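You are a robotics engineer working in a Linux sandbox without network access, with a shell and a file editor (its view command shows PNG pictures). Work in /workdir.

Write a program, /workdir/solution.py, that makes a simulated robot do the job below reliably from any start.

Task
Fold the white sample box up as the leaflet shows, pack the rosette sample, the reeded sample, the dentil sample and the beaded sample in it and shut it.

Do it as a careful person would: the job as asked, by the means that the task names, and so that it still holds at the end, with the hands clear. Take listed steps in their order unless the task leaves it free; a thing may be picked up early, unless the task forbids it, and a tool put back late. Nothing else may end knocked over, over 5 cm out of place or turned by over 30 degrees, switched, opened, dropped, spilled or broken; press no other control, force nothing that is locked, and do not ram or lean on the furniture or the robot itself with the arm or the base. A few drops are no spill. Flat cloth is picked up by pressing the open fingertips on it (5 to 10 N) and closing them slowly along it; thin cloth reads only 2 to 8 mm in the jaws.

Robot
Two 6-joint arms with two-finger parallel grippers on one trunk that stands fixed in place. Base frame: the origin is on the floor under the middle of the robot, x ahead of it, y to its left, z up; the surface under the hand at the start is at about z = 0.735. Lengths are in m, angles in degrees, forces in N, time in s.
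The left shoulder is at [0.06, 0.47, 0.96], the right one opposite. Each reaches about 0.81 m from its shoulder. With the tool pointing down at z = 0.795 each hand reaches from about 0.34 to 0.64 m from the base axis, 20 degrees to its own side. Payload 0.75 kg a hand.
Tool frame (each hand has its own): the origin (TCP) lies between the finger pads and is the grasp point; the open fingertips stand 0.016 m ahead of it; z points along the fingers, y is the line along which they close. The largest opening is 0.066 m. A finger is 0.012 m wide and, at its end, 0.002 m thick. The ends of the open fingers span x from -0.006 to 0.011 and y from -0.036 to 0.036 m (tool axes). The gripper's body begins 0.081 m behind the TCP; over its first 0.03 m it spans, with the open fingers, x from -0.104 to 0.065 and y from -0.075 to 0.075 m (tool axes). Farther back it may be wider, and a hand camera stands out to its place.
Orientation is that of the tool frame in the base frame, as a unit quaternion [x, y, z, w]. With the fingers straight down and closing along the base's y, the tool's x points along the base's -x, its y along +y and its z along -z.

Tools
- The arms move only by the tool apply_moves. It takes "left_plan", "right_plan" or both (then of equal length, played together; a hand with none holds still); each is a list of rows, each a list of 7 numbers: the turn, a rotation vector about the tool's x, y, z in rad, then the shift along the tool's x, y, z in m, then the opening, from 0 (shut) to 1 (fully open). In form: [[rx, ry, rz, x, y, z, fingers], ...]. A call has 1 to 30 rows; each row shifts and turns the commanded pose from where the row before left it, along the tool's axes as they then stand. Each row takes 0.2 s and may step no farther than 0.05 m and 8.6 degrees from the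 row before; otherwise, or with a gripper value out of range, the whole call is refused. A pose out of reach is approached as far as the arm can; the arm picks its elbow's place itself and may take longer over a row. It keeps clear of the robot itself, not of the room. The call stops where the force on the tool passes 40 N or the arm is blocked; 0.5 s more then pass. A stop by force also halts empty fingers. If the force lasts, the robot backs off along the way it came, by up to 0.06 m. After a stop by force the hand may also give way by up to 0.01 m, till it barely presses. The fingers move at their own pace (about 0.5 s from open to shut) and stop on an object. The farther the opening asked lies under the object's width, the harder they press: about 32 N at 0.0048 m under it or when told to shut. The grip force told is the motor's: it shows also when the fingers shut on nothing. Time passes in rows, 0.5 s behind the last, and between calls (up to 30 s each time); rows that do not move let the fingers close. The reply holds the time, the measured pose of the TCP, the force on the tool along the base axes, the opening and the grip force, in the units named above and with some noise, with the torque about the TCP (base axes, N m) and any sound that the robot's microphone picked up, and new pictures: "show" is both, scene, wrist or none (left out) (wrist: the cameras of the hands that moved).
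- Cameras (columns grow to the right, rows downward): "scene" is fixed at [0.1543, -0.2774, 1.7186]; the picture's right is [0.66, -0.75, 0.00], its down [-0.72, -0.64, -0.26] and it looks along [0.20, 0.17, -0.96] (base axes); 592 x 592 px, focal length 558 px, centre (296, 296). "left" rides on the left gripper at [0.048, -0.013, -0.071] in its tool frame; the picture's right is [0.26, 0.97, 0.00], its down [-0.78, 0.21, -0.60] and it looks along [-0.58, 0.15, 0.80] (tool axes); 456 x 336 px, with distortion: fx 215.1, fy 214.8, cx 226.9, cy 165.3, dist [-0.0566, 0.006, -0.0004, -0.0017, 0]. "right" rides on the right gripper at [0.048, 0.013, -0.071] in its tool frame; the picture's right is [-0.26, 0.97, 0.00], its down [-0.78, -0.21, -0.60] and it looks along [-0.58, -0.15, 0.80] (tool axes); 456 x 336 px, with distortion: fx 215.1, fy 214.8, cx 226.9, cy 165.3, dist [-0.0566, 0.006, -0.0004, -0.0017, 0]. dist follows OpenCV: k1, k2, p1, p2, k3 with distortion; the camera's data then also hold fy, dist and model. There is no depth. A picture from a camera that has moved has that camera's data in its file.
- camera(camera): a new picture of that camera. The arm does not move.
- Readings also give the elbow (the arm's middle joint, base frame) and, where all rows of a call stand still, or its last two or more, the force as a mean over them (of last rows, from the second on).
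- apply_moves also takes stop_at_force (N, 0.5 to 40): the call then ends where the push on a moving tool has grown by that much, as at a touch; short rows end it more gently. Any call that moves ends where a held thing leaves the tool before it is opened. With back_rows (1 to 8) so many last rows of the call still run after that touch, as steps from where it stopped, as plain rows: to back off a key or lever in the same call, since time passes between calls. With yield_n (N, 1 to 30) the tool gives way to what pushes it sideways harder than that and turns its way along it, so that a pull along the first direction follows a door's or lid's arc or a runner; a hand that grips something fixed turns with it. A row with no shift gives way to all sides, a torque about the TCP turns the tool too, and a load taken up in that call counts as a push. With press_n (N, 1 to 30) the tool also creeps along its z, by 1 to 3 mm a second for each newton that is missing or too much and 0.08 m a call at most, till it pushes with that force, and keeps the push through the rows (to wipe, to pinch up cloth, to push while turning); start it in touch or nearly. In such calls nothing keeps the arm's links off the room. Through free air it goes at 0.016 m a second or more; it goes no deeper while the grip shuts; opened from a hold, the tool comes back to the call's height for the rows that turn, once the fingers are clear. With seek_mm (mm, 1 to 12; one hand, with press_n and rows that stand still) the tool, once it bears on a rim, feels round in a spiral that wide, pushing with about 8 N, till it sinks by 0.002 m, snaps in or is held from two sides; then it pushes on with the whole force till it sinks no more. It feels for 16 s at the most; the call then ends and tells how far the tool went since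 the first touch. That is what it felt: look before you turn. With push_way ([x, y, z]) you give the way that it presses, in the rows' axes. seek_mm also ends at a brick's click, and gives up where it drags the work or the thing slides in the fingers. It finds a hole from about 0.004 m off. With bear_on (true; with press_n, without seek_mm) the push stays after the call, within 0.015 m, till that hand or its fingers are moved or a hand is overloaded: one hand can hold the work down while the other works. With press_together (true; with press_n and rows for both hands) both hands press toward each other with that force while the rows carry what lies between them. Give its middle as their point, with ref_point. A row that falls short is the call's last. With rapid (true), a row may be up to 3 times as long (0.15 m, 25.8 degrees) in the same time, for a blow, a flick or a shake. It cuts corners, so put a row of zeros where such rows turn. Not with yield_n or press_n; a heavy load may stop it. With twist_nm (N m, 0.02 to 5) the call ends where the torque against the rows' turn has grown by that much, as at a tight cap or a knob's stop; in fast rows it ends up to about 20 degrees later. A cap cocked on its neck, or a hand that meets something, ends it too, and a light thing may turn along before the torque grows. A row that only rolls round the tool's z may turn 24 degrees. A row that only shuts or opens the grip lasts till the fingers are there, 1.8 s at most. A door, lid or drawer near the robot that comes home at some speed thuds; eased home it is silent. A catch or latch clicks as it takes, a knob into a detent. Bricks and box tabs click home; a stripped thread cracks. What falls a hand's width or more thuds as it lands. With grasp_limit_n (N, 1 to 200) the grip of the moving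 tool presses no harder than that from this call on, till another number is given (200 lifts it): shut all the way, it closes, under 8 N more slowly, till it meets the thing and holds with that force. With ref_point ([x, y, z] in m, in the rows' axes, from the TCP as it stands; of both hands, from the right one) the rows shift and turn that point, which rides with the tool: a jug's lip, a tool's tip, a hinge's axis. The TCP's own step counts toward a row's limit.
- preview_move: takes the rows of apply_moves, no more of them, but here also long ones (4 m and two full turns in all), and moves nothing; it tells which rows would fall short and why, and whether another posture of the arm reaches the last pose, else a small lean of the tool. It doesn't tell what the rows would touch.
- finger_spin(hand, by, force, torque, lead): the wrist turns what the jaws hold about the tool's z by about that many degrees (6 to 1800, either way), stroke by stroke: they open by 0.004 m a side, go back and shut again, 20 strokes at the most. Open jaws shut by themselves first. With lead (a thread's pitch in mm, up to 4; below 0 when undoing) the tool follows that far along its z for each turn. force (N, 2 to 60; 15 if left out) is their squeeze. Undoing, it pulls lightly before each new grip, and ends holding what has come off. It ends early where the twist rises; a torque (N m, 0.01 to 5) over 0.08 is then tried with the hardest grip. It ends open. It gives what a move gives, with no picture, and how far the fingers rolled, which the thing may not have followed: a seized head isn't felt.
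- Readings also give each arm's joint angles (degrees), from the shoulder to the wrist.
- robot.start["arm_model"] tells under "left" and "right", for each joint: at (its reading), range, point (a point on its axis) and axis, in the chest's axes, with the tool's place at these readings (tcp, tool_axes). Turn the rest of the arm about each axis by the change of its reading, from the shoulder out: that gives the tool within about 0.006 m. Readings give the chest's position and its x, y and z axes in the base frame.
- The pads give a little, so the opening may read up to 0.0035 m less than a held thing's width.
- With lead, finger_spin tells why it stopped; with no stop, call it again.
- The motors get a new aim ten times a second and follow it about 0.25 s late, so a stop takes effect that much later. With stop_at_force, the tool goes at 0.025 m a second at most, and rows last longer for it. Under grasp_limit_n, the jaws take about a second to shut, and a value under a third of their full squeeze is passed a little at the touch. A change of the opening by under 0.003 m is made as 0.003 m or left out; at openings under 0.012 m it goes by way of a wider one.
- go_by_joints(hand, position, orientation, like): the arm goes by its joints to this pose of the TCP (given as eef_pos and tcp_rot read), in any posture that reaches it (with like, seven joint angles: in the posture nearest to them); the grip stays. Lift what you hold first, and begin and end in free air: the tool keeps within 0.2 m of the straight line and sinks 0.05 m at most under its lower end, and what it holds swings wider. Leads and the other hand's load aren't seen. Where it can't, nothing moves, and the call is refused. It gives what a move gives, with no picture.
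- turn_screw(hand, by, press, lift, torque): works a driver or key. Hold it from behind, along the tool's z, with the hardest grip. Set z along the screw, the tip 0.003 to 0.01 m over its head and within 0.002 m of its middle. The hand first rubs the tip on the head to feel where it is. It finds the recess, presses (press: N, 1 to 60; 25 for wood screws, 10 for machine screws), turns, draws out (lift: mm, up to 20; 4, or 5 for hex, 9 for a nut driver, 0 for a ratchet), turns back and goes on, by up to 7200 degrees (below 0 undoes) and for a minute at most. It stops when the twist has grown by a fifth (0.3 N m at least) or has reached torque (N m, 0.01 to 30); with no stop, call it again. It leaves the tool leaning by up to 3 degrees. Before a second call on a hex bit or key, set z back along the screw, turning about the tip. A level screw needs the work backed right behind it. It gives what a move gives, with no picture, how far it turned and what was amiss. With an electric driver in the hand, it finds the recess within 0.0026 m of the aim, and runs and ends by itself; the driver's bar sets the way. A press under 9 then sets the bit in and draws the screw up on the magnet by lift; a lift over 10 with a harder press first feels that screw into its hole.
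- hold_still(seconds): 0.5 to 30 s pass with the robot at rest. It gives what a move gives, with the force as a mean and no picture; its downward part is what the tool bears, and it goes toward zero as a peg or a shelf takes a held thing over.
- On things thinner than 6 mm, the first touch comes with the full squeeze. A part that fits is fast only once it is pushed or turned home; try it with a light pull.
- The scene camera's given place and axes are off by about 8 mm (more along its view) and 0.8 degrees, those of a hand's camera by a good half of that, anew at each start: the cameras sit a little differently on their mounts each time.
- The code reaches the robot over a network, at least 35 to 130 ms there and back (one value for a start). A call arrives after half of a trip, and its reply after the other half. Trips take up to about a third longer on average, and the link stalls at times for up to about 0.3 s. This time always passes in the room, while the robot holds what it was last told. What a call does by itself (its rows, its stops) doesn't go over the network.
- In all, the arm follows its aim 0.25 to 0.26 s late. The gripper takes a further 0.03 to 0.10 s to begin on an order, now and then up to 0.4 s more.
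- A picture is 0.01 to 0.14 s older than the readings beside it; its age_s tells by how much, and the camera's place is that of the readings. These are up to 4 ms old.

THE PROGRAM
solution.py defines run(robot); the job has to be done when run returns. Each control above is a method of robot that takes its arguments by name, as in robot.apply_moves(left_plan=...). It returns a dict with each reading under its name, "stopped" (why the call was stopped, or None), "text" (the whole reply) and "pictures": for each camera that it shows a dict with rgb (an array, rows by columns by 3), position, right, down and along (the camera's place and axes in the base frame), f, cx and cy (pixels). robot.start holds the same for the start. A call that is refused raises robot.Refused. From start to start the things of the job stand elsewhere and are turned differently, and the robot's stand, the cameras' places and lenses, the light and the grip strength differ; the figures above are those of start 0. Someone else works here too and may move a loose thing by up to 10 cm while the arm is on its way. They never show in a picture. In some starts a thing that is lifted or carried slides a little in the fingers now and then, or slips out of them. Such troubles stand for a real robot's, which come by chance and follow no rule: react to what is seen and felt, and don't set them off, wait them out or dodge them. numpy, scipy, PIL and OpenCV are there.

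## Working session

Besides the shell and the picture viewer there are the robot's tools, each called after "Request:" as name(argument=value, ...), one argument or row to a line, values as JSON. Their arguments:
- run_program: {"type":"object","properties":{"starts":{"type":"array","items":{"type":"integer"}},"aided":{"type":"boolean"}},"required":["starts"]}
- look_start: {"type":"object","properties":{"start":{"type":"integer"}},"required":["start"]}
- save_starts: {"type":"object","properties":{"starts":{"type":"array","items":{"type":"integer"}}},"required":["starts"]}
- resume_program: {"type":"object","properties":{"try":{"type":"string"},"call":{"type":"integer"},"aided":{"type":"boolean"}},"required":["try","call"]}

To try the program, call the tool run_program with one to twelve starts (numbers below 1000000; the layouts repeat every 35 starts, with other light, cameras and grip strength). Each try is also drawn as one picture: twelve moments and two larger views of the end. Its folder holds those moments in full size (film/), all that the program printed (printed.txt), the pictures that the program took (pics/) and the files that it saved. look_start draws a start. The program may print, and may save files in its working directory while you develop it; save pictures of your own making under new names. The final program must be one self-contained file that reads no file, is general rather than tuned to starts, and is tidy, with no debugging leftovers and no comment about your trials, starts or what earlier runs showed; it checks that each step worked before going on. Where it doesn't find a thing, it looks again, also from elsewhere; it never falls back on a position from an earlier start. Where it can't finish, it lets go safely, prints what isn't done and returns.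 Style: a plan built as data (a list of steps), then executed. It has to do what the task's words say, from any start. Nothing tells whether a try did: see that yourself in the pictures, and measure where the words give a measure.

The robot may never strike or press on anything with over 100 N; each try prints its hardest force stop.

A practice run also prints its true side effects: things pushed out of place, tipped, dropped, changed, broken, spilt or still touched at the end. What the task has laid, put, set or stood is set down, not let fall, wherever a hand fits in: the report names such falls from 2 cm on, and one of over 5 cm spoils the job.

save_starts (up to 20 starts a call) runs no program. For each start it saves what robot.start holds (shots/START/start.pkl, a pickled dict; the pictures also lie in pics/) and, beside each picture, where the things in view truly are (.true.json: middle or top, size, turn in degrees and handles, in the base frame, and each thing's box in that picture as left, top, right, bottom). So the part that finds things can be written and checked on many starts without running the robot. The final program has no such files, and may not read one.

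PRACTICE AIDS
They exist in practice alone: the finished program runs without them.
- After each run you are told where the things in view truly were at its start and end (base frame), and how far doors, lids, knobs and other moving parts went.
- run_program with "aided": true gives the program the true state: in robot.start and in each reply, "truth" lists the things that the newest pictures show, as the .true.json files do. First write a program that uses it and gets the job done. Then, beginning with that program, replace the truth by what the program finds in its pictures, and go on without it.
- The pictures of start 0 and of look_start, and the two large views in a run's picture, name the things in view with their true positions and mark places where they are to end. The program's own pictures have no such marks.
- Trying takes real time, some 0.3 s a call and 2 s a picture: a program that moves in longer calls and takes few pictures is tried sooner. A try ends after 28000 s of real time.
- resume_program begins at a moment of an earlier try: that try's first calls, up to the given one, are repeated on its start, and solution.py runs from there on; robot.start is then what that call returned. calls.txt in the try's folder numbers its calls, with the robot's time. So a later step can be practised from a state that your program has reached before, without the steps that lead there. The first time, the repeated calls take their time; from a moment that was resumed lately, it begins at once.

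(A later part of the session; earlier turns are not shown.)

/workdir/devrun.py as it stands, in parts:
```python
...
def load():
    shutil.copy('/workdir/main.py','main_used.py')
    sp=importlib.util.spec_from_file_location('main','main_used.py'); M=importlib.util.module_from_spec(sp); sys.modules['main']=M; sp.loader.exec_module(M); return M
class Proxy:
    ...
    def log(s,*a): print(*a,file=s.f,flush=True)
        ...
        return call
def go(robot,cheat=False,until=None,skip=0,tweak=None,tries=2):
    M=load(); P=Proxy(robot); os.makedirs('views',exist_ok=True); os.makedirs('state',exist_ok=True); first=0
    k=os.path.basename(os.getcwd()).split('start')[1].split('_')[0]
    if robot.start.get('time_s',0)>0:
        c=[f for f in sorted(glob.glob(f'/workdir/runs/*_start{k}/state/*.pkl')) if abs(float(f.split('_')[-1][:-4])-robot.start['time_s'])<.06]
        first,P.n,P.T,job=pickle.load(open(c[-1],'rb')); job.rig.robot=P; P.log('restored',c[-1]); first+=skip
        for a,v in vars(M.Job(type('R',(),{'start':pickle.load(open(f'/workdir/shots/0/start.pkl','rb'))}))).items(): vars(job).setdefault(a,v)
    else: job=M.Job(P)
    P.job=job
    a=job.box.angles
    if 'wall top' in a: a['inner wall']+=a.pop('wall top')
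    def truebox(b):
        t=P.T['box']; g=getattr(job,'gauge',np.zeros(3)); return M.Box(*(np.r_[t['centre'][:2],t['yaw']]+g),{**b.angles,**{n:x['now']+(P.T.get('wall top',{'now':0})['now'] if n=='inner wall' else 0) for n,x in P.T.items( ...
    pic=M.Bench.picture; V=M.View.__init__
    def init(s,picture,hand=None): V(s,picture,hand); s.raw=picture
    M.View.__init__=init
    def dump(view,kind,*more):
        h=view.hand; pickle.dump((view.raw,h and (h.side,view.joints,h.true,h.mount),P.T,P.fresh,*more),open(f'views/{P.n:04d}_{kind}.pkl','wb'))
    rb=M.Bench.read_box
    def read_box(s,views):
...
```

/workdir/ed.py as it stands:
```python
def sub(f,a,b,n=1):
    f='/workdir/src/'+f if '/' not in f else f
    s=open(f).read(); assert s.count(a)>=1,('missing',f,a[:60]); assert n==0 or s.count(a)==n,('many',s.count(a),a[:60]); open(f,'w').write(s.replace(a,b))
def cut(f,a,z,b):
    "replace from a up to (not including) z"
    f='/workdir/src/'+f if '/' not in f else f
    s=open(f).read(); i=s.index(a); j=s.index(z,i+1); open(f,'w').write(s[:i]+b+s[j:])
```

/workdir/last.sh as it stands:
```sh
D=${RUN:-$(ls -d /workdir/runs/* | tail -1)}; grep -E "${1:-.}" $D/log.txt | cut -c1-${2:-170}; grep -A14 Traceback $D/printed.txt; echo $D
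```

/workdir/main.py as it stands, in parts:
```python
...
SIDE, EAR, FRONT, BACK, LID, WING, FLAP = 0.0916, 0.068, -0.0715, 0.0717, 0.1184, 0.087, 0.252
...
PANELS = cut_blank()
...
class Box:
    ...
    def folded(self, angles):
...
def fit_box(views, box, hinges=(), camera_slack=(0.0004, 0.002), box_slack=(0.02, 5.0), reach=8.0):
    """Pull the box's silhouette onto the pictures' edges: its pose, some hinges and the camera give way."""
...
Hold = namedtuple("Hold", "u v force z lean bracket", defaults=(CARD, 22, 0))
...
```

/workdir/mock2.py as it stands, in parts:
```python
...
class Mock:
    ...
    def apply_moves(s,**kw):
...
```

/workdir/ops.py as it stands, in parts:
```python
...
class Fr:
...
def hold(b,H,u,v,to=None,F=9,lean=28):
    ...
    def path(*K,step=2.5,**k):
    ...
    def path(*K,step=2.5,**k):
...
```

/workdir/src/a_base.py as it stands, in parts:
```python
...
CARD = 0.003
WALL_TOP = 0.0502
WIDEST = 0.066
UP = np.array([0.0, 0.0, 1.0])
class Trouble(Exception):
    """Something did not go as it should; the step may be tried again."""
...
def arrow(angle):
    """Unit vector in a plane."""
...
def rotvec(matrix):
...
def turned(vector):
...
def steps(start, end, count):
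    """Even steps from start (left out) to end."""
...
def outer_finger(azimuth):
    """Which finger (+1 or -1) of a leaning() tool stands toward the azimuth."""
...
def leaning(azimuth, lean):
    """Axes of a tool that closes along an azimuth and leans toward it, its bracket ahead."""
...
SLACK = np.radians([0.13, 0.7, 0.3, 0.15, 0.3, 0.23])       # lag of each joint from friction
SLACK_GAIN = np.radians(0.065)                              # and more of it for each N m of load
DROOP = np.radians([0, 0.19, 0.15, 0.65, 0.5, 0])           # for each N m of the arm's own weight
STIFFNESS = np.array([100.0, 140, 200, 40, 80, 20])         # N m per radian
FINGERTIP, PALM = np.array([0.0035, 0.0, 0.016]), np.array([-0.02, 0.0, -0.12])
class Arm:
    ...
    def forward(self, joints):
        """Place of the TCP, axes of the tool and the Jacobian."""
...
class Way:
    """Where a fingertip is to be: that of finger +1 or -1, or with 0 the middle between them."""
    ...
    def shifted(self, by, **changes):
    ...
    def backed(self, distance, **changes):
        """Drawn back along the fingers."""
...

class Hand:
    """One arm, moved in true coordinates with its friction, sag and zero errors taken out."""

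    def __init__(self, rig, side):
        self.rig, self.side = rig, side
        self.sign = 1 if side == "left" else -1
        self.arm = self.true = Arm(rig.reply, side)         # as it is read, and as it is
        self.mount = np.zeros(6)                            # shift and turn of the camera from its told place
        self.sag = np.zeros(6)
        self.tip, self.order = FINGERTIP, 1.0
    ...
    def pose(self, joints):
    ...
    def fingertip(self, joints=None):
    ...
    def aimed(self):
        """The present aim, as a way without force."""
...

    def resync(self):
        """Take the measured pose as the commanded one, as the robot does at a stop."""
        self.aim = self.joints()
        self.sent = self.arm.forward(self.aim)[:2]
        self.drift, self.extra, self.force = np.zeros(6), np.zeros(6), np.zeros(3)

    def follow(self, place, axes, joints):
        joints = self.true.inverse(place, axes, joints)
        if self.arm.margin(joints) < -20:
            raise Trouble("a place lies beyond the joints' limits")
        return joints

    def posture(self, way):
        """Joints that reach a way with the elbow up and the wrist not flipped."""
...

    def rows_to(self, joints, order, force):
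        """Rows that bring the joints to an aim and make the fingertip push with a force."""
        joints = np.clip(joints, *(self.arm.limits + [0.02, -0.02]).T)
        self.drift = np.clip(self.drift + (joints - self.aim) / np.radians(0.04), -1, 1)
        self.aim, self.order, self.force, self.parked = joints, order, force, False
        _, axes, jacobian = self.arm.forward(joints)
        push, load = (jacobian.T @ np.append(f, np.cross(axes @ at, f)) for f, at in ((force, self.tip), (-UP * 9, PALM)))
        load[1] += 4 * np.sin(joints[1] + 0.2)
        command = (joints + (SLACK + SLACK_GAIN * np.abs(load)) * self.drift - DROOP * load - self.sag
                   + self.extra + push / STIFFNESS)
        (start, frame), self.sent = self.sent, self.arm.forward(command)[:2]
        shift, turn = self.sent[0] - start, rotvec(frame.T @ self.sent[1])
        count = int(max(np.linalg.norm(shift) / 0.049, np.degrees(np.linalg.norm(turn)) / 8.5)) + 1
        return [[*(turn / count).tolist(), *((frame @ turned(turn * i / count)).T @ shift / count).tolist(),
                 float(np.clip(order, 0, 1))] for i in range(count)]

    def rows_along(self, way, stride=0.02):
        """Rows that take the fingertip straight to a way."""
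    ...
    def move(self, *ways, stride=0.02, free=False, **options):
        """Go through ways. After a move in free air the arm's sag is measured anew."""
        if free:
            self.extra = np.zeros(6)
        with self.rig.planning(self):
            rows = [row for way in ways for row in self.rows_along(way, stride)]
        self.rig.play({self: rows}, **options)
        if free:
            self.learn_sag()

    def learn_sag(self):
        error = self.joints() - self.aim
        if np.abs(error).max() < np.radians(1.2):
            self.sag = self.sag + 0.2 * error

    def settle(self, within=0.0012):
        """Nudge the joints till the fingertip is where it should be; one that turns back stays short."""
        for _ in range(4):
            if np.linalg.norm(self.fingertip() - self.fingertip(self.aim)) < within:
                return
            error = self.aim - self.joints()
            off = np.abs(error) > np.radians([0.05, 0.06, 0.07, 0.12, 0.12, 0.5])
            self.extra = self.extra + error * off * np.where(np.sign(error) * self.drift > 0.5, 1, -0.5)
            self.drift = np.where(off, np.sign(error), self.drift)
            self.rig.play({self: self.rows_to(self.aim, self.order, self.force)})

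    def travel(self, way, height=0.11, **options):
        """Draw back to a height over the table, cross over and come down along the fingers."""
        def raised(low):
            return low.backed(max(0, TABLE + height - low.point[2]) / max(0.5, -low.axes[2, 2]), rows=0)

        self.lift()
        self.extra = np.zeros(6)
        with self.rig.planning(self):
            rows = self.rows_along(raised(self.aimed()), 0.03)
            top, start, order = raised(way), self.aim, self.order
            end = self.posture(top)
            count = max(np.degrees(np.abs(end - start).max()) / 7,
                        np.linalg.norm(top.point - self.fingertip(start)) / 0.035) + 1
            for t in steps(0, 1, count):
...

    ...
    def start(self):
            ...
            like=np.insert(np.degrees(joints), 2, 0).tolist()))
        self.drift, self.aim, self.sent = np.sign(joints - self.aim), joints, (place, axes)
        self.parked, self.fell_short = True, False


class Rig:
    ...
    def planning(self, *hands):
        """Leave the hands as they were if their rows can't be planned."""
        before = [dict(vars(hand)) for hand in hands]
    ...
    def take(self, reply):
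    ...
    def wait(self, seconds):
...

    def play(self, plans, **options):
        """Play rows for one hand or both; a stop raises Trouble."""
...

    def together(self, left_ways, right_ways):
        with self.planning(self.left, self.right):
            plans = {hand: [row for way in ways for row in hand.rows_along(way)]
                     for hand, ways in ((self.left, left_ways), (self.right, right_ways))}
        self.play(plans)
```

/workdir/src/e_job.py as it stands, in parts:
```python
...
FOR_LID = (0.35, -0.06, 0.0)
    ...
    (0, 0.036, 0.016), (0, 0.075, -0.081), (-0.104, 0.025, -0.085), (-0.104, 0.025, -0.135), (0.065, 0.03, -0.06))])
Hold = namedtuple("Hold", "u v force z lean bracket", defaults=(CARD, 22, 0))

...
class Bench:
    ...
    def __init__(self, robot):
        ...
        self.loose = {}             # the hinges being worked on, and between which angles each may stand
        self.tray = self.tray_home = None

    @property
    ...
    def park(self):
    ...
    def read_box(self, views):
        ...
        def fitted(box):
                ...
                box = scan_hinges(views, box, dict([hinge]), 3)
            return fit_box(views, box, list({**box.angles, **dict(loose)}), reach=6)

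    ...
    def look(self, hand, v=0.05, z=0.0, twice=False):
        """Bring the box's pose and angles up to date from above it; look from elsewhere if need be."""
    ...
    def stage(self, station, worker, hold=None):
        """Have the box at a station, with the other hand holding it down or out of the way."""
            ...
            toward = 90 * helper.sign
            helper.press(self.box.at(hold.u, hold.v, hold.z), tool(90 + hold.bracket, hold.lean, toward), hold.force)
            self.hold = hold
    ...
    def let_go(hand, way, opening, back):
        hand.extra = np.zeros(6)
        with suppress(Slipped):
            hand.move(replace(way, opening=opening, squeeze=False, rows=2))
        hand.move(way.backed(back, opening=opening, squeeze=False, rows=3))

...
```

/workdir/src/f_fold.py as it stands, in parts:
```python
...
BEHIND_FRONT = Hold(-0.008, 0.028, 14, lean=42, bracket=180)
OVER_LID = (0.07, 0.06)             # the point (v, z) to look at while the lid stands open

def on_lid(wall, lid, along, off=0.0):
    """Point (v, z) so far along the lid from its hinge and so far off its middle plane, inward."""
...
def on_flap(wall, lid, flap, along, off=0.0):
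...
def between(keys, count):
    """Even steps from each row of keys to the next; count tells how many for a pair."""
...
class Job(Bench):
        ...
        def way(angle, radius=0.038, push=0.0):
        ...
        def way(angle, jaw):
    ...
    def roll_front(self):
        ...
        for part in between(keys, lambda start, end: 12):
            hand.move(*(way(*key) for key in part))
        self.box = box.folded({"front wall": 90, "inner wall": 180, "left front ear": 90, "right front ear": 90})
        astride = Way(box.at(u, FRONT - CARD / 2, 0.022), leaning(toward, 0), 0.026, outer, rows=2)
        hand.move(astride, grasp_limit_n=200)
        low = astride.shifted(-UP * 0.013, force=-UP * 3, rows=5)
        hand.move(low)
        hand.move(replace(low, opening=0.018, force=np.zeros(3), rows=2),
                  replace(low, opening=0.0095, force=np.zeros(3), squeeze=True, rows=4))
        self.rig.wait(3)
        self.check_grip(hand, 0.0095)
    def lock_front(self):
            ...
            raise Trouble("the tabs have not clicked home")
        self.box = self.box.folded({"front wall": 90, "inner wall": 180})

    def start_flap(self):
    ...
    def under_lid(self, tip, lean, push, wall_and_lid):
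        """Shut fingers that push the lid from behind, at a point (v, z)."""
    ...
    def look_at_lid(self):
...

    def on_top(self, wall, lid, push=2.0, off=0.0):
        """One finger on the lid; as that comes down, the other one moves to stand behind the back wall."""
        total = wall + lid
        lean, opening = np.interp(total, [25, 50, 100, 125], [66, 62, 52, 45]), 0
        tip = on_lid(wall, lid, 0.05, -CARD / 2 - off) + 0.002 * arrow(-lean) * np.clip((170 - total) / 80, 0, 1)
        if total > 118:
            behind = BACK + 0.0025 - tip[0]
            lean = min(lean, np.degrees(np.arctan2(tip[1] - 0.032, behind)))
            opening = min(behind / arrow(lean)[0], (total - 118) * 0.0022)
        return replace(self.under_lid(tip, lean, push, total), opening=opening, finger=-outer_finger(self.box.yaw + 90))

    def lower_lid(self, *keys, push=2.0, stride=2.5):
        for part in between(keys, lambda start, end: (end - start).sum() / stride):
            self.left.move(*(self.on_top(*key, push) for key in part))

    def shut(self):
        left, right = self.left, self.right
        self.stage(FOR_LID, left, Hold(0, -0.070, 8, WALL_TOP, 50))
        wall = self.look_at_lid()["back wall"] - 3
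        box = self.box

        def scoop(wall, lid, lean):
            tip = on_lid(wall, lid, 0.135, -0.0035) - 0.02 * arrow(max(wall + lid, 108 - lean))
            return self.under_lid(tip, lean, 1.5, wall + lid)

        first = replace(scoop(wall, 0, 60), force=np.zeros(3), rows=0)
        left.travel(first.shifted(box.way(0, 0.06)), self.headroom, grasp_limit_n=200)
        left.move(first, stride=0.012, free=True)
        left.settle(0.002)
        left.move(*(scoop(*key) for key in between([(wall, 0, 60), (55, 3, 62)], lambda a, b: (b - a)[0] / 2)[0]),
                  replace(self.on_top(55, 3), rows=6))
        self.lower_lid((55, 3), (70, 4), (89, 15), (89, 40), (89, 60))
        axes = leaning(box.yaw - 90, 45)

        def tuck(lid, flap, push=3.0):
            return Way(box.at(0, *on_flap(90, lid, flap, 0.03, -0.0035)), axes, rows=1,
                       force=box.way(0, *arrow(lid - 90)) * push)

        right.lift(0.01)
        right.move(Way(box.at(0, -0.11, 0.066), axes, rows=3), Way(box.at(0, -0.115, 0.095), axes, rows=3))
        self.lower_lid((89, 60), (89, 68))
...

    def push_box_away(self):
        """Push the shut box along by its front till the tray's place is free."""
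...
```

```bash
cd /workdir; cat > /tmp/e.py <<'E'
import sys; sys.path.insert(0,'/workdir')
from ed import *
f='a_base.py'
sub(f,"WALL_TOP = 0.0502\n","")
sub(f,'''class Hand:
    """One arm, moved''','''Command = namedtuple("Command", "place axes order")         # a pose of the TCP as it is read, and the jaws' order


def in_rows(starts, queue):
    """Split the hands' commands into steps that are short enough for one row each."""
    for ends in queue:
        moves = [(start, end.place - start.place, rotvec(start.axes.T @ end.axes), end.order)
                 for start, end in zip(starts, ends)]
        count = max(max(np.linalg.norm(shift) / 0.049, np.degrees(np.linalg.norm(turn)) / 8.5)
                    for _, shift, turn, _ in moves) + 1
        for t in steps(0, 1, count):
            yield [Command(start.place + shift * t, start.axes @ turned(turn * t), order)
                   for start, shift, turn, order in moves]
        starts = ends


def row_between(start, end):
    return [*rotvec(start.axes.T @ end.axes).tolist(), *(start.axes.T @ (end.place - start.place)).tolist(), end.order]


class Hand:
    """One arm, moved''')
cut(f,"    def resync(self):","    def follow(",'''    def measured(self):
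        return Command(*self.arm.forward(self.joints())[:2], self.order)

    def resync(self):
        """Take the measured pose as the commanded one, as the robot does at a stop."""
        self.aim, self.sent = self.joints(), self.measured()
        self.drift, self.extra, self.force = np.zeros(6), np.zeros(6), np.zeros(3)

''')
cut(f,"    def rows_to(self","    def learn_sag",'''    def command(self, joints, order, force):
        """The command that brings the joints to an aim and makes the fingertip push with a force."""
        joints = np.clip(joints, *(self.arm.limits + [0.02, -0.02]).T)
        self.drift = np.clip(self.drift + (joints - self.aim) / np.radians(0.04), -1, 1)
        self.aim, self.order, self.force, self.parked = joints, float(np.clip(order, 0, 1)), force, False
        _, axes, jacobian = self.arm.forward(joints)
        push, load = (jacobian.T @ np.append(pull, np.cross(axes @ at, pull))
                      for pull, at in ((force, self.tip), (-UP * 9, PALM)))
        load[1] += 4 * np.sin(joints[1] + 0.2)
        beyond = (SLACK + SLACK_GAIN * np.abs(load)) * self.drift - DROOP * load + push / STIFFNESS
        return Command(*self.arm.forward(joints + beyond + self.extra - self.sag)[:2], self.order)

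    def commands_to(self, way, stride=0.02):
        """Commands that take the fingertip straight to a way."""
        self.tip = way.tip
        start, frame = self.fingertip(self.aim), self.pose(self.aim)[1]
        turn, order, force = rotvec(frame.T @ way.axes), self.order, self.force
        count = way.rows or np.ceil(max(np.linalg.norm(way.point - start) / stride,
                                        np.degrees(np.linalg.norm(turn)) / 6))
        commands = []
        for t in steps(0, 1, count):
            axes = frame @ turned(turn * t)
            joints = self.follow(start + (way.point - start) * t - axes @ way.tip, axes, self.aim)
            shut = way.squeeze or not way.opening
            commands.append(self.command(joints, 0 if shut else order + (way.opening / WIDEST - order) * t,
                                         force + (way.force - force) * t))
        return commands

    def move(self, *ways, stride=0.02, free=False, **options):
        """Go through ways. After a move in free air the arm's sag is measured anew."""
        if free:
            self.extra = np.zeros(6)
        with self.rig.planning(self):
            commands = [command for way in ways for command in self.commands_to(way, stride)]
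        self.rig.play({self: commands}, **options)
        if free:
            self.learn_sag()

''')
sub(f,"self.rig.play({self: self.rows_to(self.aim, self.order, self.force)})","self.rig.play({self: [self.command(self.aim, self.order, self.force)]})")
cut(f,"            rows = self.rows_along(raised(self.aimed()), 0.03)","        self.learn_sag()\n\n    def approach",'''            commands = self.commands_to(raised(self.aimed()), 0.03)
            top, start, order = raised(way), self.aim, self.order
            end = self.posture(top)
            count = max(np.degrees(np.abs(end - start).max()) / 7,
                        np.linalg.norm(top.point - self.fingertip(start)) / 0.035) + 1
            commands += [self.command(start + (end - start) * t, order + (way.opening / WIDEST - order) * t,
                                      np.zeros(3)) for t in steps(0, 1, count)]
            commands += self.commands_to(replace(way, rows=0), 0.025)
        self.rig.play({self: commands}, **options)
''')
sub(f,"joints, (place, axes)\n","joints, Command(place, axes, self.order)\n")
sub(f,"if their rows can't be planned","if their moves can't be planned")
cut(f,"    def play(self, plans","    def together(",'''    def play(self, plans, pardons=0, **options):
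        """Send one hand or both through commands. A stop raises Trouble, but it is pardoned so many
        times if the robot only believes that it has lost something."""
        total = max(len(commands) for commands in plans.values())
        queue = list(in_rows([hand.sent for hand in plans],
                             zip(*(commands + commands[-1:] * (total - len(commands)) for commands in plans.values()))))
        stopped = None
        while queue and not stopped:
            self.take(self.robot.apply_moves(**options, **{
                f"{hand.side}_plan": list(map(row_between, (hand.sent, *commands), commands))
                for hand, commands in zip(plans, zip(*queue[:30]))}))
            stopped = self.reply["stopped"]
            done = int((re.findall(r"row (\\d+)", stopped) or [1])[0]) if stopped else min(30, len(queue))
            for hand, command in zip(plans, queue[done - 1]):
                hand.sent = command
                hand.fell_short |= f"{hand.side} hand out of reach" in self.reply["text"]
            queue = queue[done:]
        if not stopped:
            return
        slipped = "held thing" in stopped
        if slipped and pardons:
            rest = {hand: [hand.sent] for hand in (self.left, self.right)}
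            rest.update((hand, list(commands)) for hand, commands in zip(plans, zip(*queue)))
            for hand in rest:
                hand.sent = hand.measured()
            self.play(rest, pardons - 1)
            return
        for hand in (self.left, self.right):
            hand.order = hand.sent.order
            hand.resync()
        raise (Slipped if slipped else Trouble)(stopped)

''')
cut(f,"    def together(","        self.play(plans)",'''    def together(self, left_ways, right_ways):
        with self.planning(self.left, self.right):
            plans = {hand: [command for way in ways for command in hand.commands_to(way)]
                     for hand, ways in ((self.left, left_ways), (self.right, right_ways))}
''')
f='e_job.py'
sub(f,'Hold = namedtuple("Hold", "u v force z lean bracket", defaults=(CARD, 22, 0))','Hold = namedtuple("Hold", "u v force lean bracket", defaults=(22, 0))')
sub(f,"self.box.at(hold.u, hold.v, hold.z)","self.box.at(hold.u, hold.v, CARD)")
sub(f,'''        self.tray = self.tray_home = None
''','''        self.locked = set()         # the hinges that can no longer move
        self.tray = self.tray_home = None
''')
sub(f,'''            return fit_box(views, box, list({**box.angles, **dict(loose)}), reach=6)''','''            return fit_box(views, box, sorted({*box.angles, *dict(loose)} - self.locked), reach=6)''')
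sub(f,'''        with suppress(Slipped):
            hand.move(replace(way, opening=opening, squeeze=False, rows=2))
''','''        hand.move(replace(way, opening=opening, squeeze=False, rows=2), pardons=2)
''')
f='f_fold.py'
sub(f,"            hand.move(*(way(*key) for key in part))\n        self.box = box.folded({\"front wall\": 90","            hand.move(*(way(*key) for key in part), pardons=2)\n        self.box = box.folded({\"front wall\": 90")
sub(f,"hand.move(astride, grasp_limit_n=200)","hand.move(astride, pardons=2, grasp_limit_n=200)")
sub(f,"        hand.move(low)\n","        hand.move(low, pardons=2)\n")
sub(f,"force=np.zeros(3), squeeze=True, rows=4))\n        self.rig.wait(3)","force=np.zeros(3), squeeze=True, rows=4), pardons=2)\n        self.rig.wait(3)")
sub(f,'''        self.box = self.box.folded({"front wall": 90, "inner wall": 180})
''','''        self.box, self.locked = self.box.folded(LOCKED), set(LOCKED)
''')
sub(f,'''OVER_LID = (0.07, 0.06) ''','''LOCKED = {**{hinge: 90 for hinge in PANELS if hinge.endswith(("side", "ear", "front wall"))}, "inner wall": 180}
OVER_LID = (0.07, 0.06) ''')
cut(f,"    def on_top(self","    def push_box_away",'''    def on_top(self, wall, lid, push=2.0, off=0.0):
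        """One finger on the lid; as that comes down, the other one opens out to stand behind the back wall."""
        total = wall + lid
        lean = np.interp(total, [25, 50, 100, 125, 157, 179], [66, 62, 52, 39, 37, 19])
        tip = on_lid(wall, lid, 0.05, -CARD / 2 - off) + 0.002 * arrow(-lean) * np.clip((170 - total) / 80, 0, 1)
        behind = BACK + np.interp(total, [149, 157], [0.010, 0.0025])
        opening = max(0, min((behind - tip[0]) / arrow(lean)[0], (wall + lid - 108) * 0.003)) * (wall > 80)
        return replace(self.under_lid(tip, lean, push, total), opening=opening, finger=-outer_finger(self.box.yaw + 90))

    def lower_lid(self, *keys, push=2.0, stride=2.5):
        for part in between(keys, lambda start, end: (end - start).sum() / stride):
            self.left.move(*(self.on_top(*key, push) for key in part), pardons=2)

    def get_behind_lid(self):
        """Bring the left fingertip onto the lid's back and the back wall upright."""
        hand, wall, lid = self.left, self.box["back wall"] - 3, self.box["lid"]

        def scoop(wall, lid, lean):
            tip = on_lid(wall, lid, 0.135, -0.0035) - 0.02 * arrow(max(wall + lid, 108 - lean))
            return self.under_lid(tip, lean, 1.5, wall + lid)

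        low = wall + lid < 55
        first = replace(scoop(wall, lid, 60) if low else self.on_top(wall, lid, off=0.006), force=np.zeros(3), rows=0)
        hand.travel(first.shifted(self.box.way(0, 0.06)), self.headroom, grasp_limit_n=200)
        hand.move(first, stride=0.012, free=True)
        hand.settle(0.002)
        if low:
            keys = between([(wall, lid, 60), (55, lid + 3, 62)], lambda start, end: (end - start)[0] / 2)[0]
            hand.move(*(scoop(*key) for key in keys), replace(self.on_top(55, lid + 3), rows=6))
            wall, lid = 55, lid + 3
        self.lower_lid((wall, lid), ((wall + 89) / 2, lid + 2), (89, min(lid + 12, 50)))
        return min(lid + 12, 50)

    def is_shut(self):
        box = self.look(self.right, 0.02, 0.05, twice=True)
        return box["back wall"] > 80 and box["back wall"] + box["lid"] > 172

    def shut(self):
        """The left hand lowers the lid and backs the box while the right one tucks the flap in."""
        left, right = self.left, self.right
        self.stage(FOR_LID, left)
        box = self.look_at_lid()
        axes = leaning(box.yaw - 90, 45)

        def tuck(lid, flap, push=3.0):
            return Way(box.at(0, *on_flap(90, lid, flap, 0.03, -0.0035)), axes, rows=1,
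                       force=box.way(0, *arrow(lid - 90)) * push)

        left.park(self.headroom)
        stop = Way(box.at(0, FRONT - 0.004, 0.035), axes)
        right.travel(stop.backed(0.02))
        right.move(stop, stride=0.008, free=True)
        right.settle(0.0015)
        self.lower_lid((89, self.get_behind_lid()), (89, 60))
        right.move(Way(box.at(0, -0.11, 0.06), axes, rows=3), Way(box.at(0, -0.115, 0.095), axes, rows=3), free=True)
        self.lower_lid((89, 60), (89, 68))
        right.move(replace(tuck(68, 38, 0), rows=4), free=True)
        right.settle(0.0015)
        right.move(*(tuck(np.interp(flap, [60, 104], [68, 73]), flap, np.interp(flap, [50, 70], [0, 3]))
                     for flap in steps(38, 104, 15)))
        self.rig.together([self.on_top(89, lid) for lid in steps(68, 79, 8)],
                          [tuck(73, 104).shifted(-UP * z) for z in steps(0, 0.002, 8)])
        right.move(Way(box.at(0, -0.075, 0.06), axes, rows=3), Way(box.at(0, -0.12, 0.09), axes, rows=3))
        self.lower_lid((89, 79), (90, 89), push=4, stride=1)
        self.rig.wait(12)
        left.move(self.on_top(90, 89, 0, 0.004).shifted(box.way(0, 0.004), rows=2), pardons=2)
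        left.move(left.aimed().shifted(UP * 0.05))
        self.park()
        self.box = box.folded({"back wall": 89, "lid": 92, "lid flap": 88})
        self.rig.wait(5)
        if not self.is_shut():
            self.box = self.box.folded({"lid flap": 52})
            raise Trouble("the lid has sprung open")

''')
f='./devrun.py'
sub(f,'''    P.job=job
''','''    P.job=job
    for h in(job.left,job.right): h.sent=M.Command(*h.sent[:2],h.order)
    if first>15 and not job.locked: job.locked=set(M.LOCKED); job.box=job.box.folded(M.LOCKED)
''')
E
python3 /tmp/e.py && sh build.sh && python3 mock2.py 6 | grep -v "{'leaflet': -\?[0-9]*} " ; cat solution.py; tail -3 runs/040_start6/calls.txt; grep -n "^ *736\b" runs/040_start6/calls.txt; head -5 runs/040_start6/calls.txt
```

```text
  start the front wall ['right'] {'body-box': 8} ['start_front:1296', 'start_fold:1233', 'pinch_up:1218']
  start the front wall ['right'] {'limit': 5, 'body-box': 8} ['start_front:1296', 'start_fold:1233', 'pinch_up:1220']
  start the front wall ['right'] {'limit': 5, 'body-box': 10} ['start_front:1296', 'start_fold:1233', 'pinch_up:1224']
  loosen the front wall's creases ['right'] {'hands': 11} ['break_front:1303', 'sweep:1252']
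  roll the front wall over ['right'] {'body-box': 11} ['roll_front:1344']
  lock the front wall's tabs ['right'] {'hands': 5} ['lock_front:1362', 'let_go:1124']
  lock the front wall's tabs ['right'] {'hands': 5} ['lock_front:1363', 'park:380', 'travel:346']
  fold the right wing ['left'] {'limit': 5} ['roll_panel:1273', 'grip:1107', 'travel:346']
  fold the right wing ['left'] {'body-box': 2} ['fold_wing:1425', 'roll_panel:1274']
  fold the right wing ['left'] {'body-box': 3} ['fold_wing:1425', 'roll_panel:1277']
  shut the box ['left'] {'body-box': 2} ['shut:1536', 'get_behind_lid:1511']
  shut the box ['left'] {'body-box': 1} ['shut:1536', 'get_behind_lid:1513', 'lower_lid:1494']
  make room for the tray ['right'] {'body-box': 2} ['push_box_away:1568']
6 calls 433 pics 115 t 1159
import sys; sys.path.insert(0,'/workdir')
import devrun
def run(robot): devrun.go(robot,cheat=False)
811 1697.7 s hold_still
812 1697.8 s camera
813 1700.0 s apply_moves
736:736 1528.6 s apply_moves
1 2.3 s go_by_joints
2 3.8 s go_by_joints
3 3.9 s camera
4 9.4 s apply_moves
5 10.5 s hold_still
```

Request:
resume_program(
  try="040_start6",
  call=736,
  aided=true,
)

```text
start 6: the program crashed; ended at 1528 s after 0 calls; force stops 0; side effects: sample tray was pushed out of place; picture: runs/041_start6/film.png
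truly, at the start (base frame, m): white sample box middle [0.287, 0.162, 0.736], turned -77.0 degrees; rosette sample middle [0.429, -0.117, 0.748], turned 168.0 degrees; white sample box inside top [0.289, 0.163, 0.738], turned -77.0 degrees; reeded sample middle [0.341, -0.098, 0.748], turned 172.0 degrees; dentil sample middle [0.411, -0.199, 0.748], turned 163.0 degrees; beaded sample middle [0.324, -0.18, 0.748], turned 171.0 degrees; sample tray middle [0.376, -0.149, 0.741], turned 168.0 degrees; white sample box back wall middle [0.38, 0.183, 0.736], turned to -0.0 degrees (shut 90.0, open 0.0); white sample box right side middle [0.312, 0.05, 0.736], turned to 0.0 degrees (shut 90.0, open 0.0); white sample box right back ear middle [0.405, 0.071, 0.736], turned to 0.0 degrees (shut 90.0, open 0.0); white sample box front wall middle [0.194, 0.141, 0.736], turned to -0.0 degrees (shut 90.0, open 0.0); white sample box lid middle [0.468, 0.203, 0.736], turned to -0.0 degrees (shut 90.0, open 0.0); white sample box left side middle [0.262, 0.275, 0.736], turned to 0.0 degrees (shut 90.0, open 0.0); white sample box right front ear middle [0.217, 0.029, 0.736], turned to -0.0 degrees (shut 90.0, open 0.0); white sample box left back ear middle [0.354, 0.295, 0.736], turned to 0.0 degrees (shut 90.0, open 0.0); white sample box wall top middle [0.168, 0.136, 0.736], turned to -0.0 degrees (shut 90.0, open 0.0)
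truly, at the end (base frame, m): white sample box middle [0.356, -0.063, 0.736], turned 0.0 degrees; rosette sample middle [0.377, -0.093, 0.747], turned -162.0 degrees; white sample box inside top [0.356, -0.061, 0.738], turned 0.0 degrees; reeded sample middle [0.354, -0.032, 0.747], turned -91.0 degrees; dentil sample middle [0.404, -0.035, 0.747], turned -90.0 degrees; beaded sample middle [0.311, -0.091, 0.747], turned -90.0 degrees; white sample box wall top middle [0.356, -0.132, 0.784], turned to 79.2 degrees (shut 90.0, open 0.0); white sample box left front ear middle [0.294, -0.131, 0.76], turned to 89.6 degrees (shut 90.0, open 0.0); white sample box left side middle [0.265, -0.063, 0.76], turned to 89.8 degrees (shut 90.0, open 0.0); white sample box inner wall middle [0.356, -0.128, 0.762], turned to 99.8 degrees (shut 90.0, open 0.0); white sample box front wall middle [0.356, -0.135, 0.76], turned to 89.5 degrees (shut 90.0, open 0.0); white sample box left back ear middle [0.291, 0.007, 0.76], turned to 86.8 degrees (shut 90.0, open 0.0); white sample box right front ear middle [0.419, -0.132, 0.76], turned to 89.6 degrees (shut 90.0, open 0.0); white sample box back wall middle [0.357, 0.028, 0.75], turned to 34.6 degrees (shut 90.0, open 0.0); white sample box right side middle [0.448, -0.063, 0.76], turned to 89.5 degrees (shut 90.0, open 0.0); white sample box right back ear middle [0.422, 0.006, 0.76], turned to 86.8 degrees (shut 90.0, open 0.0)
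truly, parts that move: white sample box back wall turns from 90 (shut) to 0 (open) degrees: -0 at the start, -0.4 to 86.4 on the way, 34.6 at the end; white sample box right side turns from 90 (shut) to 0 (open) degrees: 0 at the start, 0 to 89.9 on the way, 89.5 at the end; white sample box right back ear turns from 90 (shut) to 0 (open) degrees: 0 at the start, 0 to 86.9 on the way, 86.8 at the end; white sample box front wall turns from 90 (shut) to 0 (open) degrees: -0 at the start, -0 to 90.7 on the way, 89.5 at the end; white sample box lid turns from 90 (shut) to 0 (open) degrees: -0 at the start, -2.4 to 13 on the way, -0.1 at the end; white sample box left side turns from 90 (shut) to 0 (open) degrees: 0 at the start, 0 to 90.1 on the way, 89.8 at the end; white sample box right front ear turns from 90 (shut) to 0 (open) degrees: -0 at the start, -0 to 90.1 on the way, 89.6 at the end; white sample box left back ear turns from 90 (shut) to 0 (open) degrees: 0 at the start, 0 to 86.9 on the way, 86.8 at the end
Traceback (most recent call last):
  File "solution.py", line 3, in run
    def run(robot): devrun.go(robot,cheat=False)
                    ~~~~~~~~~^^^^^^^^^^^^^^^^^^^
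  File "/workdir/devrun.py", line 41, in go
    first,P.n,P.T,job=pickle.load(open(c[-1],'rb')); job.rig.robot=P; P.log('restored',c[-1]); first+=skip
                                       ~^^^^
IndexError: list index out of range
```

```bash
cd /workdir; ls runs/040_start6/state | grep ^25; tail -2 runs/041_start6/calls.txt; python3 - <<'E'
from ed import *
sub('./devrun.py',"if abs(float(f.split('_')[-1][:-4])-robot.start['time_s'])<.06]","if abs(float(f.split('_')[-1][:-4])-robot.start['time_s'])<2]; c.sort(key=lambda f:-round(abs(float(f.split('_')[-1][:-4])-robot.start['time_s']),1)); P.log(robot.start['time_s'],c)")
E
```

```text
25_736_1528.6.pkl
735 1526.9 s apply_moves
736 1528.1 s apply_moves
```

Request:
resume_program(
  try="040_start6",
  call=736,
  aided=true,
)

```text
start 6: the program crashed; ended at 1528 s after 0 calls; force stops 0; side effects: sample tray was pushed out of place; picture: runs/042_start6/film.png
truly, at the start (base frame, m): white sample box middle [0.287, 0.162, 0.736], turned -77.0 degrees; rosette sample middle [0.429, -0.117, 0.748], turned 168.0 degrees; white sample box inside top [0.289, 0.163, 0.738], turned -77.0 degrees; reeded sample middle [0.341, -0.098, 0.748], turned 172.0 degrees; dentil sample middle [0.411, -0.199, 0.748], turned 163.0 degrees; beaded sample middle [0.324, -0.18, 0.748], turned 171.0 degrees; sample tray middle [0.376, -0.149, 0.741], turned 168.0 degrees; white sample box back wall middle [0.38, 0.183, 0.736], turned to -0.0 degrees (shut 90.0, open 0.0); white sample box right side middle [0.312, 0.05, 0.736], turned to 0.0 degrees (shut 90.0, open 0.0); white sample box right back ear middle [0.405, 0.071, 0.736], turned to 0.0 degrees (shut 90.0, open 0.0); white sample box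 front wall middle [0.194, 0.141, 0.736], turned to -0.0 degrees (shut 90.0, open 0.0); white sample box lid middle [0.468, 0.203, 0.736], turned to -0.0 degrees (shut 90.0, open 0.0); white sample box left side middle [0.262, 0.275, 0.736], turned to 0.0 degrees (shut 90.0, open 0.0); white sample box right front ear middle [0.217, 0.029, 0.736], turned to -0.0 degrees (shut 90.0, open 0.0); white sample box left back ear middle [0.354, 0.295, 0.736], turned to 0.0 degrees (shut 90.0, open 0.0); white sample box wall top middle [0.168, 0.136, 0.736], turned to -0.0 degrees (shut 90.0, open 0.0)
truly, at the end (base frame, m): white sample box middle [0.356, -0.063, 0.736], turned 0.0 degrees; rosette sample middle [0.377, -0.093, 0.747], turned -162.0 degrees; white sample box inside top [0.356, -0.061, 0.738], turned 0.0 degrees; reeded sample middle [0.354, -0.032, 0.747], turned -91.0 degrees; dentil sample middle [0.404, -0.035, 0.747], turned -90.0 degrees; beaded sample middle [0.311, -0.091, 0.747], turned -90.0 degrees; white sample box wall top middle [0.356, -0.132, 0.784], turned to 79.2 degrees (shut 90.0, open 0.0); white sample box left side middle [0.265, -0.063, 0.76], turned to 89.8 degrees (shut 90.0, open 0.0); white sample box inner wall middle [0.356, -0.128, 0.762], turned to 99.8 degrees (shut 90.0, open 0.0); white sample box front wall middle [0.356, -0.135, 0.76], turned to 89.5 degrees (shut 90.0, open 0.0); white sample box left back ear middle [0.291, 0.007, 0.76], turned to 86.8 degrees (shut 90.0, open 0.0); white sample box back wall middle [0.357, 0.028, 0.75], turned to 34.6 degrees (shut 90.0, open 0.0); white sample box right side middle [0.448, -0.063, 0.76], turned to 89.5 degrees (shut 90.0, open 0.0); white sample box right back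 ear middle [0.422, 0.006, 0.76], turned to 86.8 degrees (shut 90.0, open 0.0); white sample box lid flap middle [0.357, 0.156, 0.858], turned to 56.6 degrees (shut 90.0, open 0.0); white sample box left lid wing middle [0.27, 0.095, 0.817], turned to 89.4 degrees (shut 90.0, open 0.0)
truly, parts that move: white sample box back wall turns from 90 (shut) to 0 (open) degrees: -0 at the start, -0 to 34.6 on the way, 34.6 at the end; white sample box right side turns from 90 (shut) to 0 (open) degrees: 0 at the start, 0 to 89.5 on the way, 89.5 at the end; white sample box right back ear turns from 90 (shut) to 0 (open) degrees: 0 at the start, 0 to 86.8 on the way, 86.8 at the end; white sample box front wall turns from 90 (shut) to 0 (open) degrees: -0 at the start, -0 to 89.5 on the way, 89.5 at the end; white sample box lid turns from 90 (shut) to 0 (open) degrees: -0 at the start, -0 to -0 on the way, -0 at the end; white sample box left side turns from 90 (shut) to 0 (open) degrees: 0 at the start, 0 to 89.8 on the way, 89.8 at the end; white sample box right front ear turns from 90 (shut) to 0 (open) degrees: -0 at the start, -0 to -0 on the way, -0 at the end; white sample box left back ear turns from 90 (shut) to 0 (open) degrees: 0 at the start, 0 to 86.8 on the way, 86.8 at the end
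Traceback (most recent call last):
  File "solution.py", line 3, in run
    def run(robot): devrun.go(robot,cheat=False)
                    ~~~~~~~~~^^^^^^^^^^^^^^^^^^^
  File "/workdir/devrun.py", line 41, in go
    first,P.n,P.T,job=pickle.load(open(c[-1],'rb')); job.rig.robot=P; P.log('restored',c[-1]); first+=skip
                      ~~~~~~~~~~~^^^^^^^^^^^^^^^^^^
TypeError: Hold.__new__() takes from 4 to 6 positional arguments but 7 were given
```

```bash
cd /workdir; python3 - <<'E'
from ed import *
sub('./devrun.py',"first,P.n,P.T,job=pickle.load(open(c[-1],'rb'));","first,P.n,P.T,job=unpickle(M,c[-1]);")
sub('./devrun.py',"def go(robot","""def unpickle(M,f):
    class H(tuple):
        def __new__(c,*a): return M.Hold(*(a[:3]+a[4:] if len(a)==6 else a))
    class U(pickle.Unpickler):
        def find_class(s,m,n): return H if n=='Hold' else super().find_class(m,n)
    return U(open(f,'rb')).load()
def go(robot""")
E
python3 -c "
import devrun,main as M
print(devrun.unpickle(M,'runs/040_start6/state/25_736_1528.6.pkl')[3].hold)"
```

```text
Hold(u=0, v=-0.01, force=10, lean=22, bracket=0)
```

Request:
resume_program(
  try="040_start6",
  call=736,
  aided=true,
)

```text
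start 6: the program ran to its end; ended at 1737 s after 93 calls; force stops 0; side effects: sample tray was pushed out of place; picture: runs/043_start6/film.png
truly, at the start (base frame, m): white sample box middle [0.287, 0.162, 0.736], turned -77.0 degrees; rosette sample middle [0.429, -0.117, 0.748], turned 168.0 degrees; white sample box inside top [0.289, 0.163, 0.738], turned -77.0 degrees; reeded sample middle [0.341, -0.098, 0.748], turned 172.0 degrees; dentil sample middle [0.411, -0.199, 0.748], turned 163.0 degrees; beaded sample middle [0.324, -0.18, 0.748], turned 171.0 degrees; sample tray middle [0.376, -0.149, 0.741], turned 168.0 degrees; white sample box back wall middle [0.38, 0.183, 0.736], turned to -0.0 degrees (shut 90.0, open 0.0); white sample box right side middle [0.312, 0.05, 0.736], turned to 0.0 degrees (shut 90.0, open 0.0); white sample box right back ear middle [0.405, 0.071, 0.736], turned to 0.0 degrees (shut 90.0, open 0.0); white sample box front wall middle [0.194, 0.141, 0.736], turned to -0.0 degrees (shut 90.0, open 0.0); white sample box lid middle [0.468, 0.203, 0.736], turned to -0.0 degrees (shut 90.0, open 0.0); white sample box left side middle [0.262, 0.275, 0.736], turned to 0.0 degrees (shut 90.0, open 0.0); white sample box right front ear middle [0.217, 0.029, 0.736], turned to -0.0 degrees (shut 90.0, open 0.0); white sample box left back ear middle [0.354, 0.295, 0.736], turned to 0.0 degrees (shut 90.0, open 0.0); white sample box wall top middle [0.168, 0.136, 0.736], turned to -0.0 degrees (shut 90.0, open 0.0)
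truly, at the end (base frame, m): white sample box middle [0.361, -0.079, 0.736], turned 0.0 degrees; rosette sample middle [0.382, -0.11, 0.747], turned -162.0 degrees; white sample box inside top [0.361, -0.078, 0.738], turned 0.0 degrees; reeded sample middle [0.358, -0.048, 0.747], turned -90.0 degrees; dentil sample middle [0.408, -0.05, 0.747], turned -89.0 degrees; beaded sample middle [0.316, -0.108, 0.747], turned -90.0 degrees; white sample box wall top middle [0.361, -0.148, 0.784], turned to 77.6 degrees (shut 90.0, open 0.0); white sample box front wall middle [0.361, -0.151, 0.76], turned to 89.5 degrees (shut 90.0, open 0.0); white sample box inner wall middle [0.361, -0.144, 0.762], turned to 101.3 degrees (shut 90.0, open 0.0); white sample box lid flap middle [0.361, -0.026, 0.912], turned to 47.2 degrees (shut 90.0, open 0.0); sample tray middle [0.402, -0.492, 0.741], turned 168.0 degrees; white sample box right side middle [0.453, -0.079, 0.76], turned to 89.6 degrees (shut 90.0, open 0.0); white sample box lid middle [0.361, 0.006, 0.838], turned to 51.5 degrees (shut 90.0, open 0.0); white sample box right lid wing middle [0.448, -0.012, 0.837], turned to 88.9 degrees (shut 90.0, open 0.0); white sample box left back ear middle [0.296, -0.01, 0.76], turned to 87.0 degrees (shut 90.0, open 0.0); white sample box back wall middle [0.361, 0.007, 0.755], turned to 51.8 degrees (shut 90.0, open 0.0)
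truly, parts that move: white sample box back wall turns from 90 (shut) to 0 (open) degrees: -0 at the start, -0 to 90.6 on the way, 51.8 at the end; white sample box right side turns from 90 (shut) to 0 (open) degrees: 0 at the start, 0 to 89.6 on the way, 89.6 at the end; white sample box right back ear turns from 90 (shut) to 0 (open) degrees: 0 at the start, 0 to 91.6 on the way, 86.9 at the end; white sample box front wall turns from 90 (shut) to 0 (open) degrees: -0 at the start, -0 to 89.6 on the way, 89.5 at the end; white sample box lid turns from 90 (shut) to 0 (open) degrees: -0 at the start, -0.3 to 85.2 on the way, 51.5 at the end; white sample box left side turns from 90 (shut) to 0 (open) degrees: 0 at the start, 0 to 89.8 on the way, 89.7 at the end; white sample box right front ear turns from 90 (shut) to 0 (open) degrees: -0 at the start, -0 to -0 on the way, -0 at the end; white sample box left back ear turns from 90 (shut) to 0 (open) degrees: 0 at the start, 0 to 91.4 on the way, 87 at the end
shut the box: the lid has sprung open
shut the box: the lid has sprung open
FAILED 25 shut the box
```

```bash
cd /workdir; sh last.sh . 400 | sed -E 's/ (ros|ree|den|bea)=[^ ]*//g' | grep -v "view_of\|picture:" | cut -c1-200
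```

```text
1528.1 ['/workdir/runs/040_start6/state/25_736_1528.6.pkl']
restored /workdir/runs/040_start6/state/25_736_1528.6.pkl
== 25 shut the box call 736 t1528 real0
737 stage>park>travel:346 R e[ 0.   1.  -0.4] F[1 2 6] op66.0/0 | bw=35 rs=90 rbe=87 fw=90 ls=90 rfe=90 lbe=87 wt=79 llw=89 lfe=90 lf=57 rlw=90 iw=100 @=0.356,-0.063,0 tray=0.402,-0.492,0.741,168
  SEE 740 n281 a0.98 0.352,-0.061,0.0  err[ 1.9 -0.5 -0. ]
  SEE 746 n543 a1.00 0.353,-0.062,0.1 back wall=34 lid=0 err[ 2.2 -0.7  0.1 -0.4  0.6]
747 shut>park>travel:346 L e[-0.4  0.1 -0.6] F[ 3 -1  6] op66.0/0 | 
748 shut>travel:346 R e[-1.6  3.8  1.7] F[-7 -8  6] op0.0/7 | 
749 shut:1534 R e[-1.5  3.5  1.2] F[-7 -7  7] op0.0/7 | @=0.356,-0.061,0
750 shut>settle:328 R e[ 0.9  2.  -1.5] F[10  4 -9] op0.0/7 |
751 shut>settle:328 R e[ 0.7  2.  -0.7] F[  8   6 -10] op0.0/8 | 
752 shut>settle:328 R e[-1.7 -0.2 -0.4] F[  7   6 -10] op0.0/7 | 
753 shut>settle:328 R e[-0.5 -0.3  0.5] F[-6 -3  6] op0.0/7 | 
754 shut>get_behind_lid>travel:346 L e[-1.7 -0.4  2.3] F[-9  4  7] op0.0/26 | 
755 shut>get_behind_lid:1507 L e[ 0.2 -0.6  1.5] F[-10   5   7] op0.0/26 | 
756 shut>get_behind_lid:1511 L e[-0.1 -4.4  4.6] F[-8  8  6] op0.0/25 | bw=59 l=2 lf=56 @=0.356,-0.063,0
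757 shut>get_behind_lid>lower_lid:1494 L e[-0.4 -2.   2.5] F[-1  3 -8] op0.0/26 | bw=73 rbe=88 lbe=88 @=0.356,-0.065,0
758 shut>get_behind_lid>lower_lid:1494 L e[ 1.1 -1.8  1.1] F[-10  14   4] op0.0/26 | bw=90 rbe=90 l=11 lbe=90
759 shut>lower_lid:1494 L e[ 1.  -2.3  2.7] F[-8 11  7] op64.5/1 | l=54 wt=78 iw=101 @=0.356,-0.066,0
760 shut:1537 R e[-1.7  3.4  1.5] F[ 8  6 -8] op0.0/8 | l=55
761 shut>lower_lid:1494 L e[ 0.7 -0.9  0.7] F[-7 11  8] op57.7/0 | l=64
762 shut:1539 R e[-2.1  2.4  1.6] F[-8 -7  4] op0.0/7 | l=65
763 shut>settle:328 R e[2.4 3.  0.7] F[ 0 -2 -8] op0.0/7 | 
764 shut>settle:328 R e[2.5 2.2 1.8] F[10  7 -7] op0.0/7 | 
765 shut>settle:328 R e[1.5 0.2 0.9] F[ 6  6 -6] op0.0/8 |
766 shut>settle:328 R e[-0.8 -1.2 -0.7] F[2 2 5] op0.0/7 | 
767 shut:1541 R e[-1.7  0.4 -1.5] F[-7 -9  7] op0.0/7 | bw=86 rbe=89 l=73 lbe=89 lf=99
768 shut>together:461 L e[ 1.2 -1.6  6. ] F[-12  18  10] op57.5/0 R e[-1.9  0.9 -3.1] F[-5 -6  4] op0.0/7 | bw=90 rbe=90 l=70 lbe=90 lf=105
769 shut:1545 R e[-2.5 -1.4 -2.9] F[ 9  5 -9] op0.0/7 | l=74 lf=58
770 shut>lower_lid:1494 L e[ 0.5 -0.7  2.5] F[-11  16  12] op54.6/0 | bw=91 l=85 lf=40 @=0.357,-0.067,0
771 shut:1547 | lf=38 @=0.357,-0.068,0
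772 shut:1548 L e[ 1.  -0.9  3.6] F[ 12 -16  -3] op54.6/0 | bw=86 rbe=89 l=83 lbe=89 lf=47
773 shut:1549 L e[2.2 1.3 1.4] F[-1  2 -8] op54.5/0 | bw=74 rbe=88 l=59 lbe=88 @=0.357,-0.070,0
774 park>park>travel:346 L e[ 2.5 -1.   1.6] F[ 1 -2  7] op63.5/0 | rbe=87 l=51
775 park>park>travel:346 R e[ 2.9 -1.6  0.7] F[2 0 7] op66.0/0 | 
776 shut:1552 | 
  SEE 782 n429 a0.89 0.354,-0.068,0.2 back wall=51 lid=52 err[ 2.9 -0.5  0.2 -0.9  1.2]
783 recover>let_go:1123 R e[-2.2 -0.3  1.2] F[15  7 -1] op66.0/0 | 
784 recover>let_go:1124 R e[-1.7 -0.6  0.5] F[-6 -2 -6] op66.0/0 | 
785 recover>park>travel:346 R e[ 1.8 -1.9  0. ] F[2 0 6] op66.0/0 | 
TROUBLE
== 25 shut the box call 785 t1641 real158
  SEE 788 n165 a0.99 0.354,-0.069,0.2  err[ 2.5 -1.   0.2]
  SEE 794 n219 a0.97 0.354,-0.068,0.3 back wall=49 lid=55 err[ 2.4 -0.4  0.3 -3.1  4.3]
795 shut>park>travel:346 L e[ 2.8 -0.4  0.4] F[ 2 -1  6] op63.5/0 | 
796 shut>travel:346 R e[-3.2  4.5  2.4] F[-8 -6  6] op0.0/0 | 
797 shut:1534 R e[-1.8  4.9  1.4] F[-8 -7  6] op0.0/0 | bw=51 @=0.358,-0.066,0
798 shut>settle:328 R e[ 1.1  3.4 -0.6] F[ 5  3 -9] op0.0/0 |
799 shut>settle:328 R e[0.2 2.  0.6] F[  9   5 -11] op0.0/0 | 
800 shut>settle:328 R e[ 0.1 -0.2 -0.1] F[ 6  5 -9] op0.0/0 | 
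801 shut>get_behind_lid>travel:346 L e[-1.8 -0.6  2.9] F[-9  8  6] op0.0/26 | 
802 shut>get_behind_lid:1507 L e[ 0.3 -0.8  0.8] F[-10  10   5] op0.0/26 | 
803 shut>get_behind_lid>lower_lid:1494 L e[-0.5 -0.4 -0.8] F[-9 14  4] op0.0/26 | bw=71 rbe=88 l=57 lbe=88
804 shut>get_behind_lid>lower_lid:1494 L e[-0.9 -5.7 10.5] F[-10  12  13] op58.3/2 | bw=78 rbe=92 l=60 lbe=91 lf=48 @=0.357,-0.072,0
805 shut>lower_lid:1494 L e[-0.  -5.4 12.3] F[-10  14  16] op61.7/0 | bw=84 rbe=89 l=59 lbe=89 @=0.357,-0.073,0
806 shut:1537 R e[-2.8  6.1  0.8] F[ 8  6 -9] op0.0/0 | l=58 @=0.358,-0.073,0
807 shut>lower_lid:1494 L e[ 1.3 -5.7 15.9] F[-12  15  19] op57.7/0 | bw=90 rbe=90 l=55 lbe=90 @=0.358,-0.074,0
808 shut:1539 R e[-1.6  4.9  1.1] F[-7 -5  5] op0.0/0 | @=0.359,-0.075,0
809 shut>settle:328 R e[0.6 4.5 0.7] F[10  7 -8] op0.0/0 | 
810 shut>settle:328 R e[ 0.4  0.3 -0.4] F[10  7 -8] op0.0/0 |
811 shut:1541 R e[-1.  -1.5 -5.2] F[ -9 -13   4] op0.0/0 | bw=85 rbe=89 l=64 lbe=89 lf=63 @=0.360,-0.076,0
812 shut>together:461 L e[ 2.7 -4.1 16.9] F[-16  22  19] op58.6/0 R e[-0.4 -1.9 -6.7] F[ -6 -13   3] op0.0/0 | bw=90 rbe=90 l=59 lbe=90 lf=73 @=0.360,-0.077,0
813 shut:1545 R e[ 0.1  1.5 -1.4] F[10  6 -9] op0.0/0 | bw=86 rbe=89 l=80 lbe=89 lf=47 rlw=89 @=0.361,-0.077,0
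814 shut>lower_lid:1494 L e[0.1 0.4 2.3] F[-10  16  11] op56.0/1 | bw=90 rbe=90 l=85 lbe=90 lf=42 @=0.360,-0.077,0
815 shut:1547 | bw=91 lf=38 @=0.361,-0.077,0
816 shut:1548 L e[ 0.5 -0.1  2.4] F[ 11 -17  -5] op55.8/0 | bw=86 rbe=89 l=83 lbe=89 lf=47
817 shut:1549 L e[ 3.2  1.8 -0.9] F[ 0  0 -8] op55.7/0 | bw=73 rbe=88 l=59 lbe=88 @=0.361,-0.079,0
818 park>park>travel:346 L e[1.5 0.8 0.5] F[ 1 -1  6] op66.0/0 | rbe=87 l=52
819 park>park>travel:346 R e[ 1.8 -0.9 -1.4] F[1 0 6] op66.0/0 | 
820 shut:1552 | 
  SEE 826 n428 a0.88 0.358,-0.077,0.3 back wall=51 lid=53 err[ 2.7 -0.5  0.3 -1.1  1.4]
827 recover>let_go:1123 R e[-0.9 -1.8  0.7] F[10  4 -2] op66.0/0 | 
828 recover>let_go:1124 R e[-0.6 -1.  -0.8] F[-8 -2 -6] op66.0/0 | 
829 recover>park>travel:346 R e[1.8 0.5 0.6] F[2 0 6] op66.0/0 | 
TROUBLE
FAILED
/workdir/runs/043_start6
```

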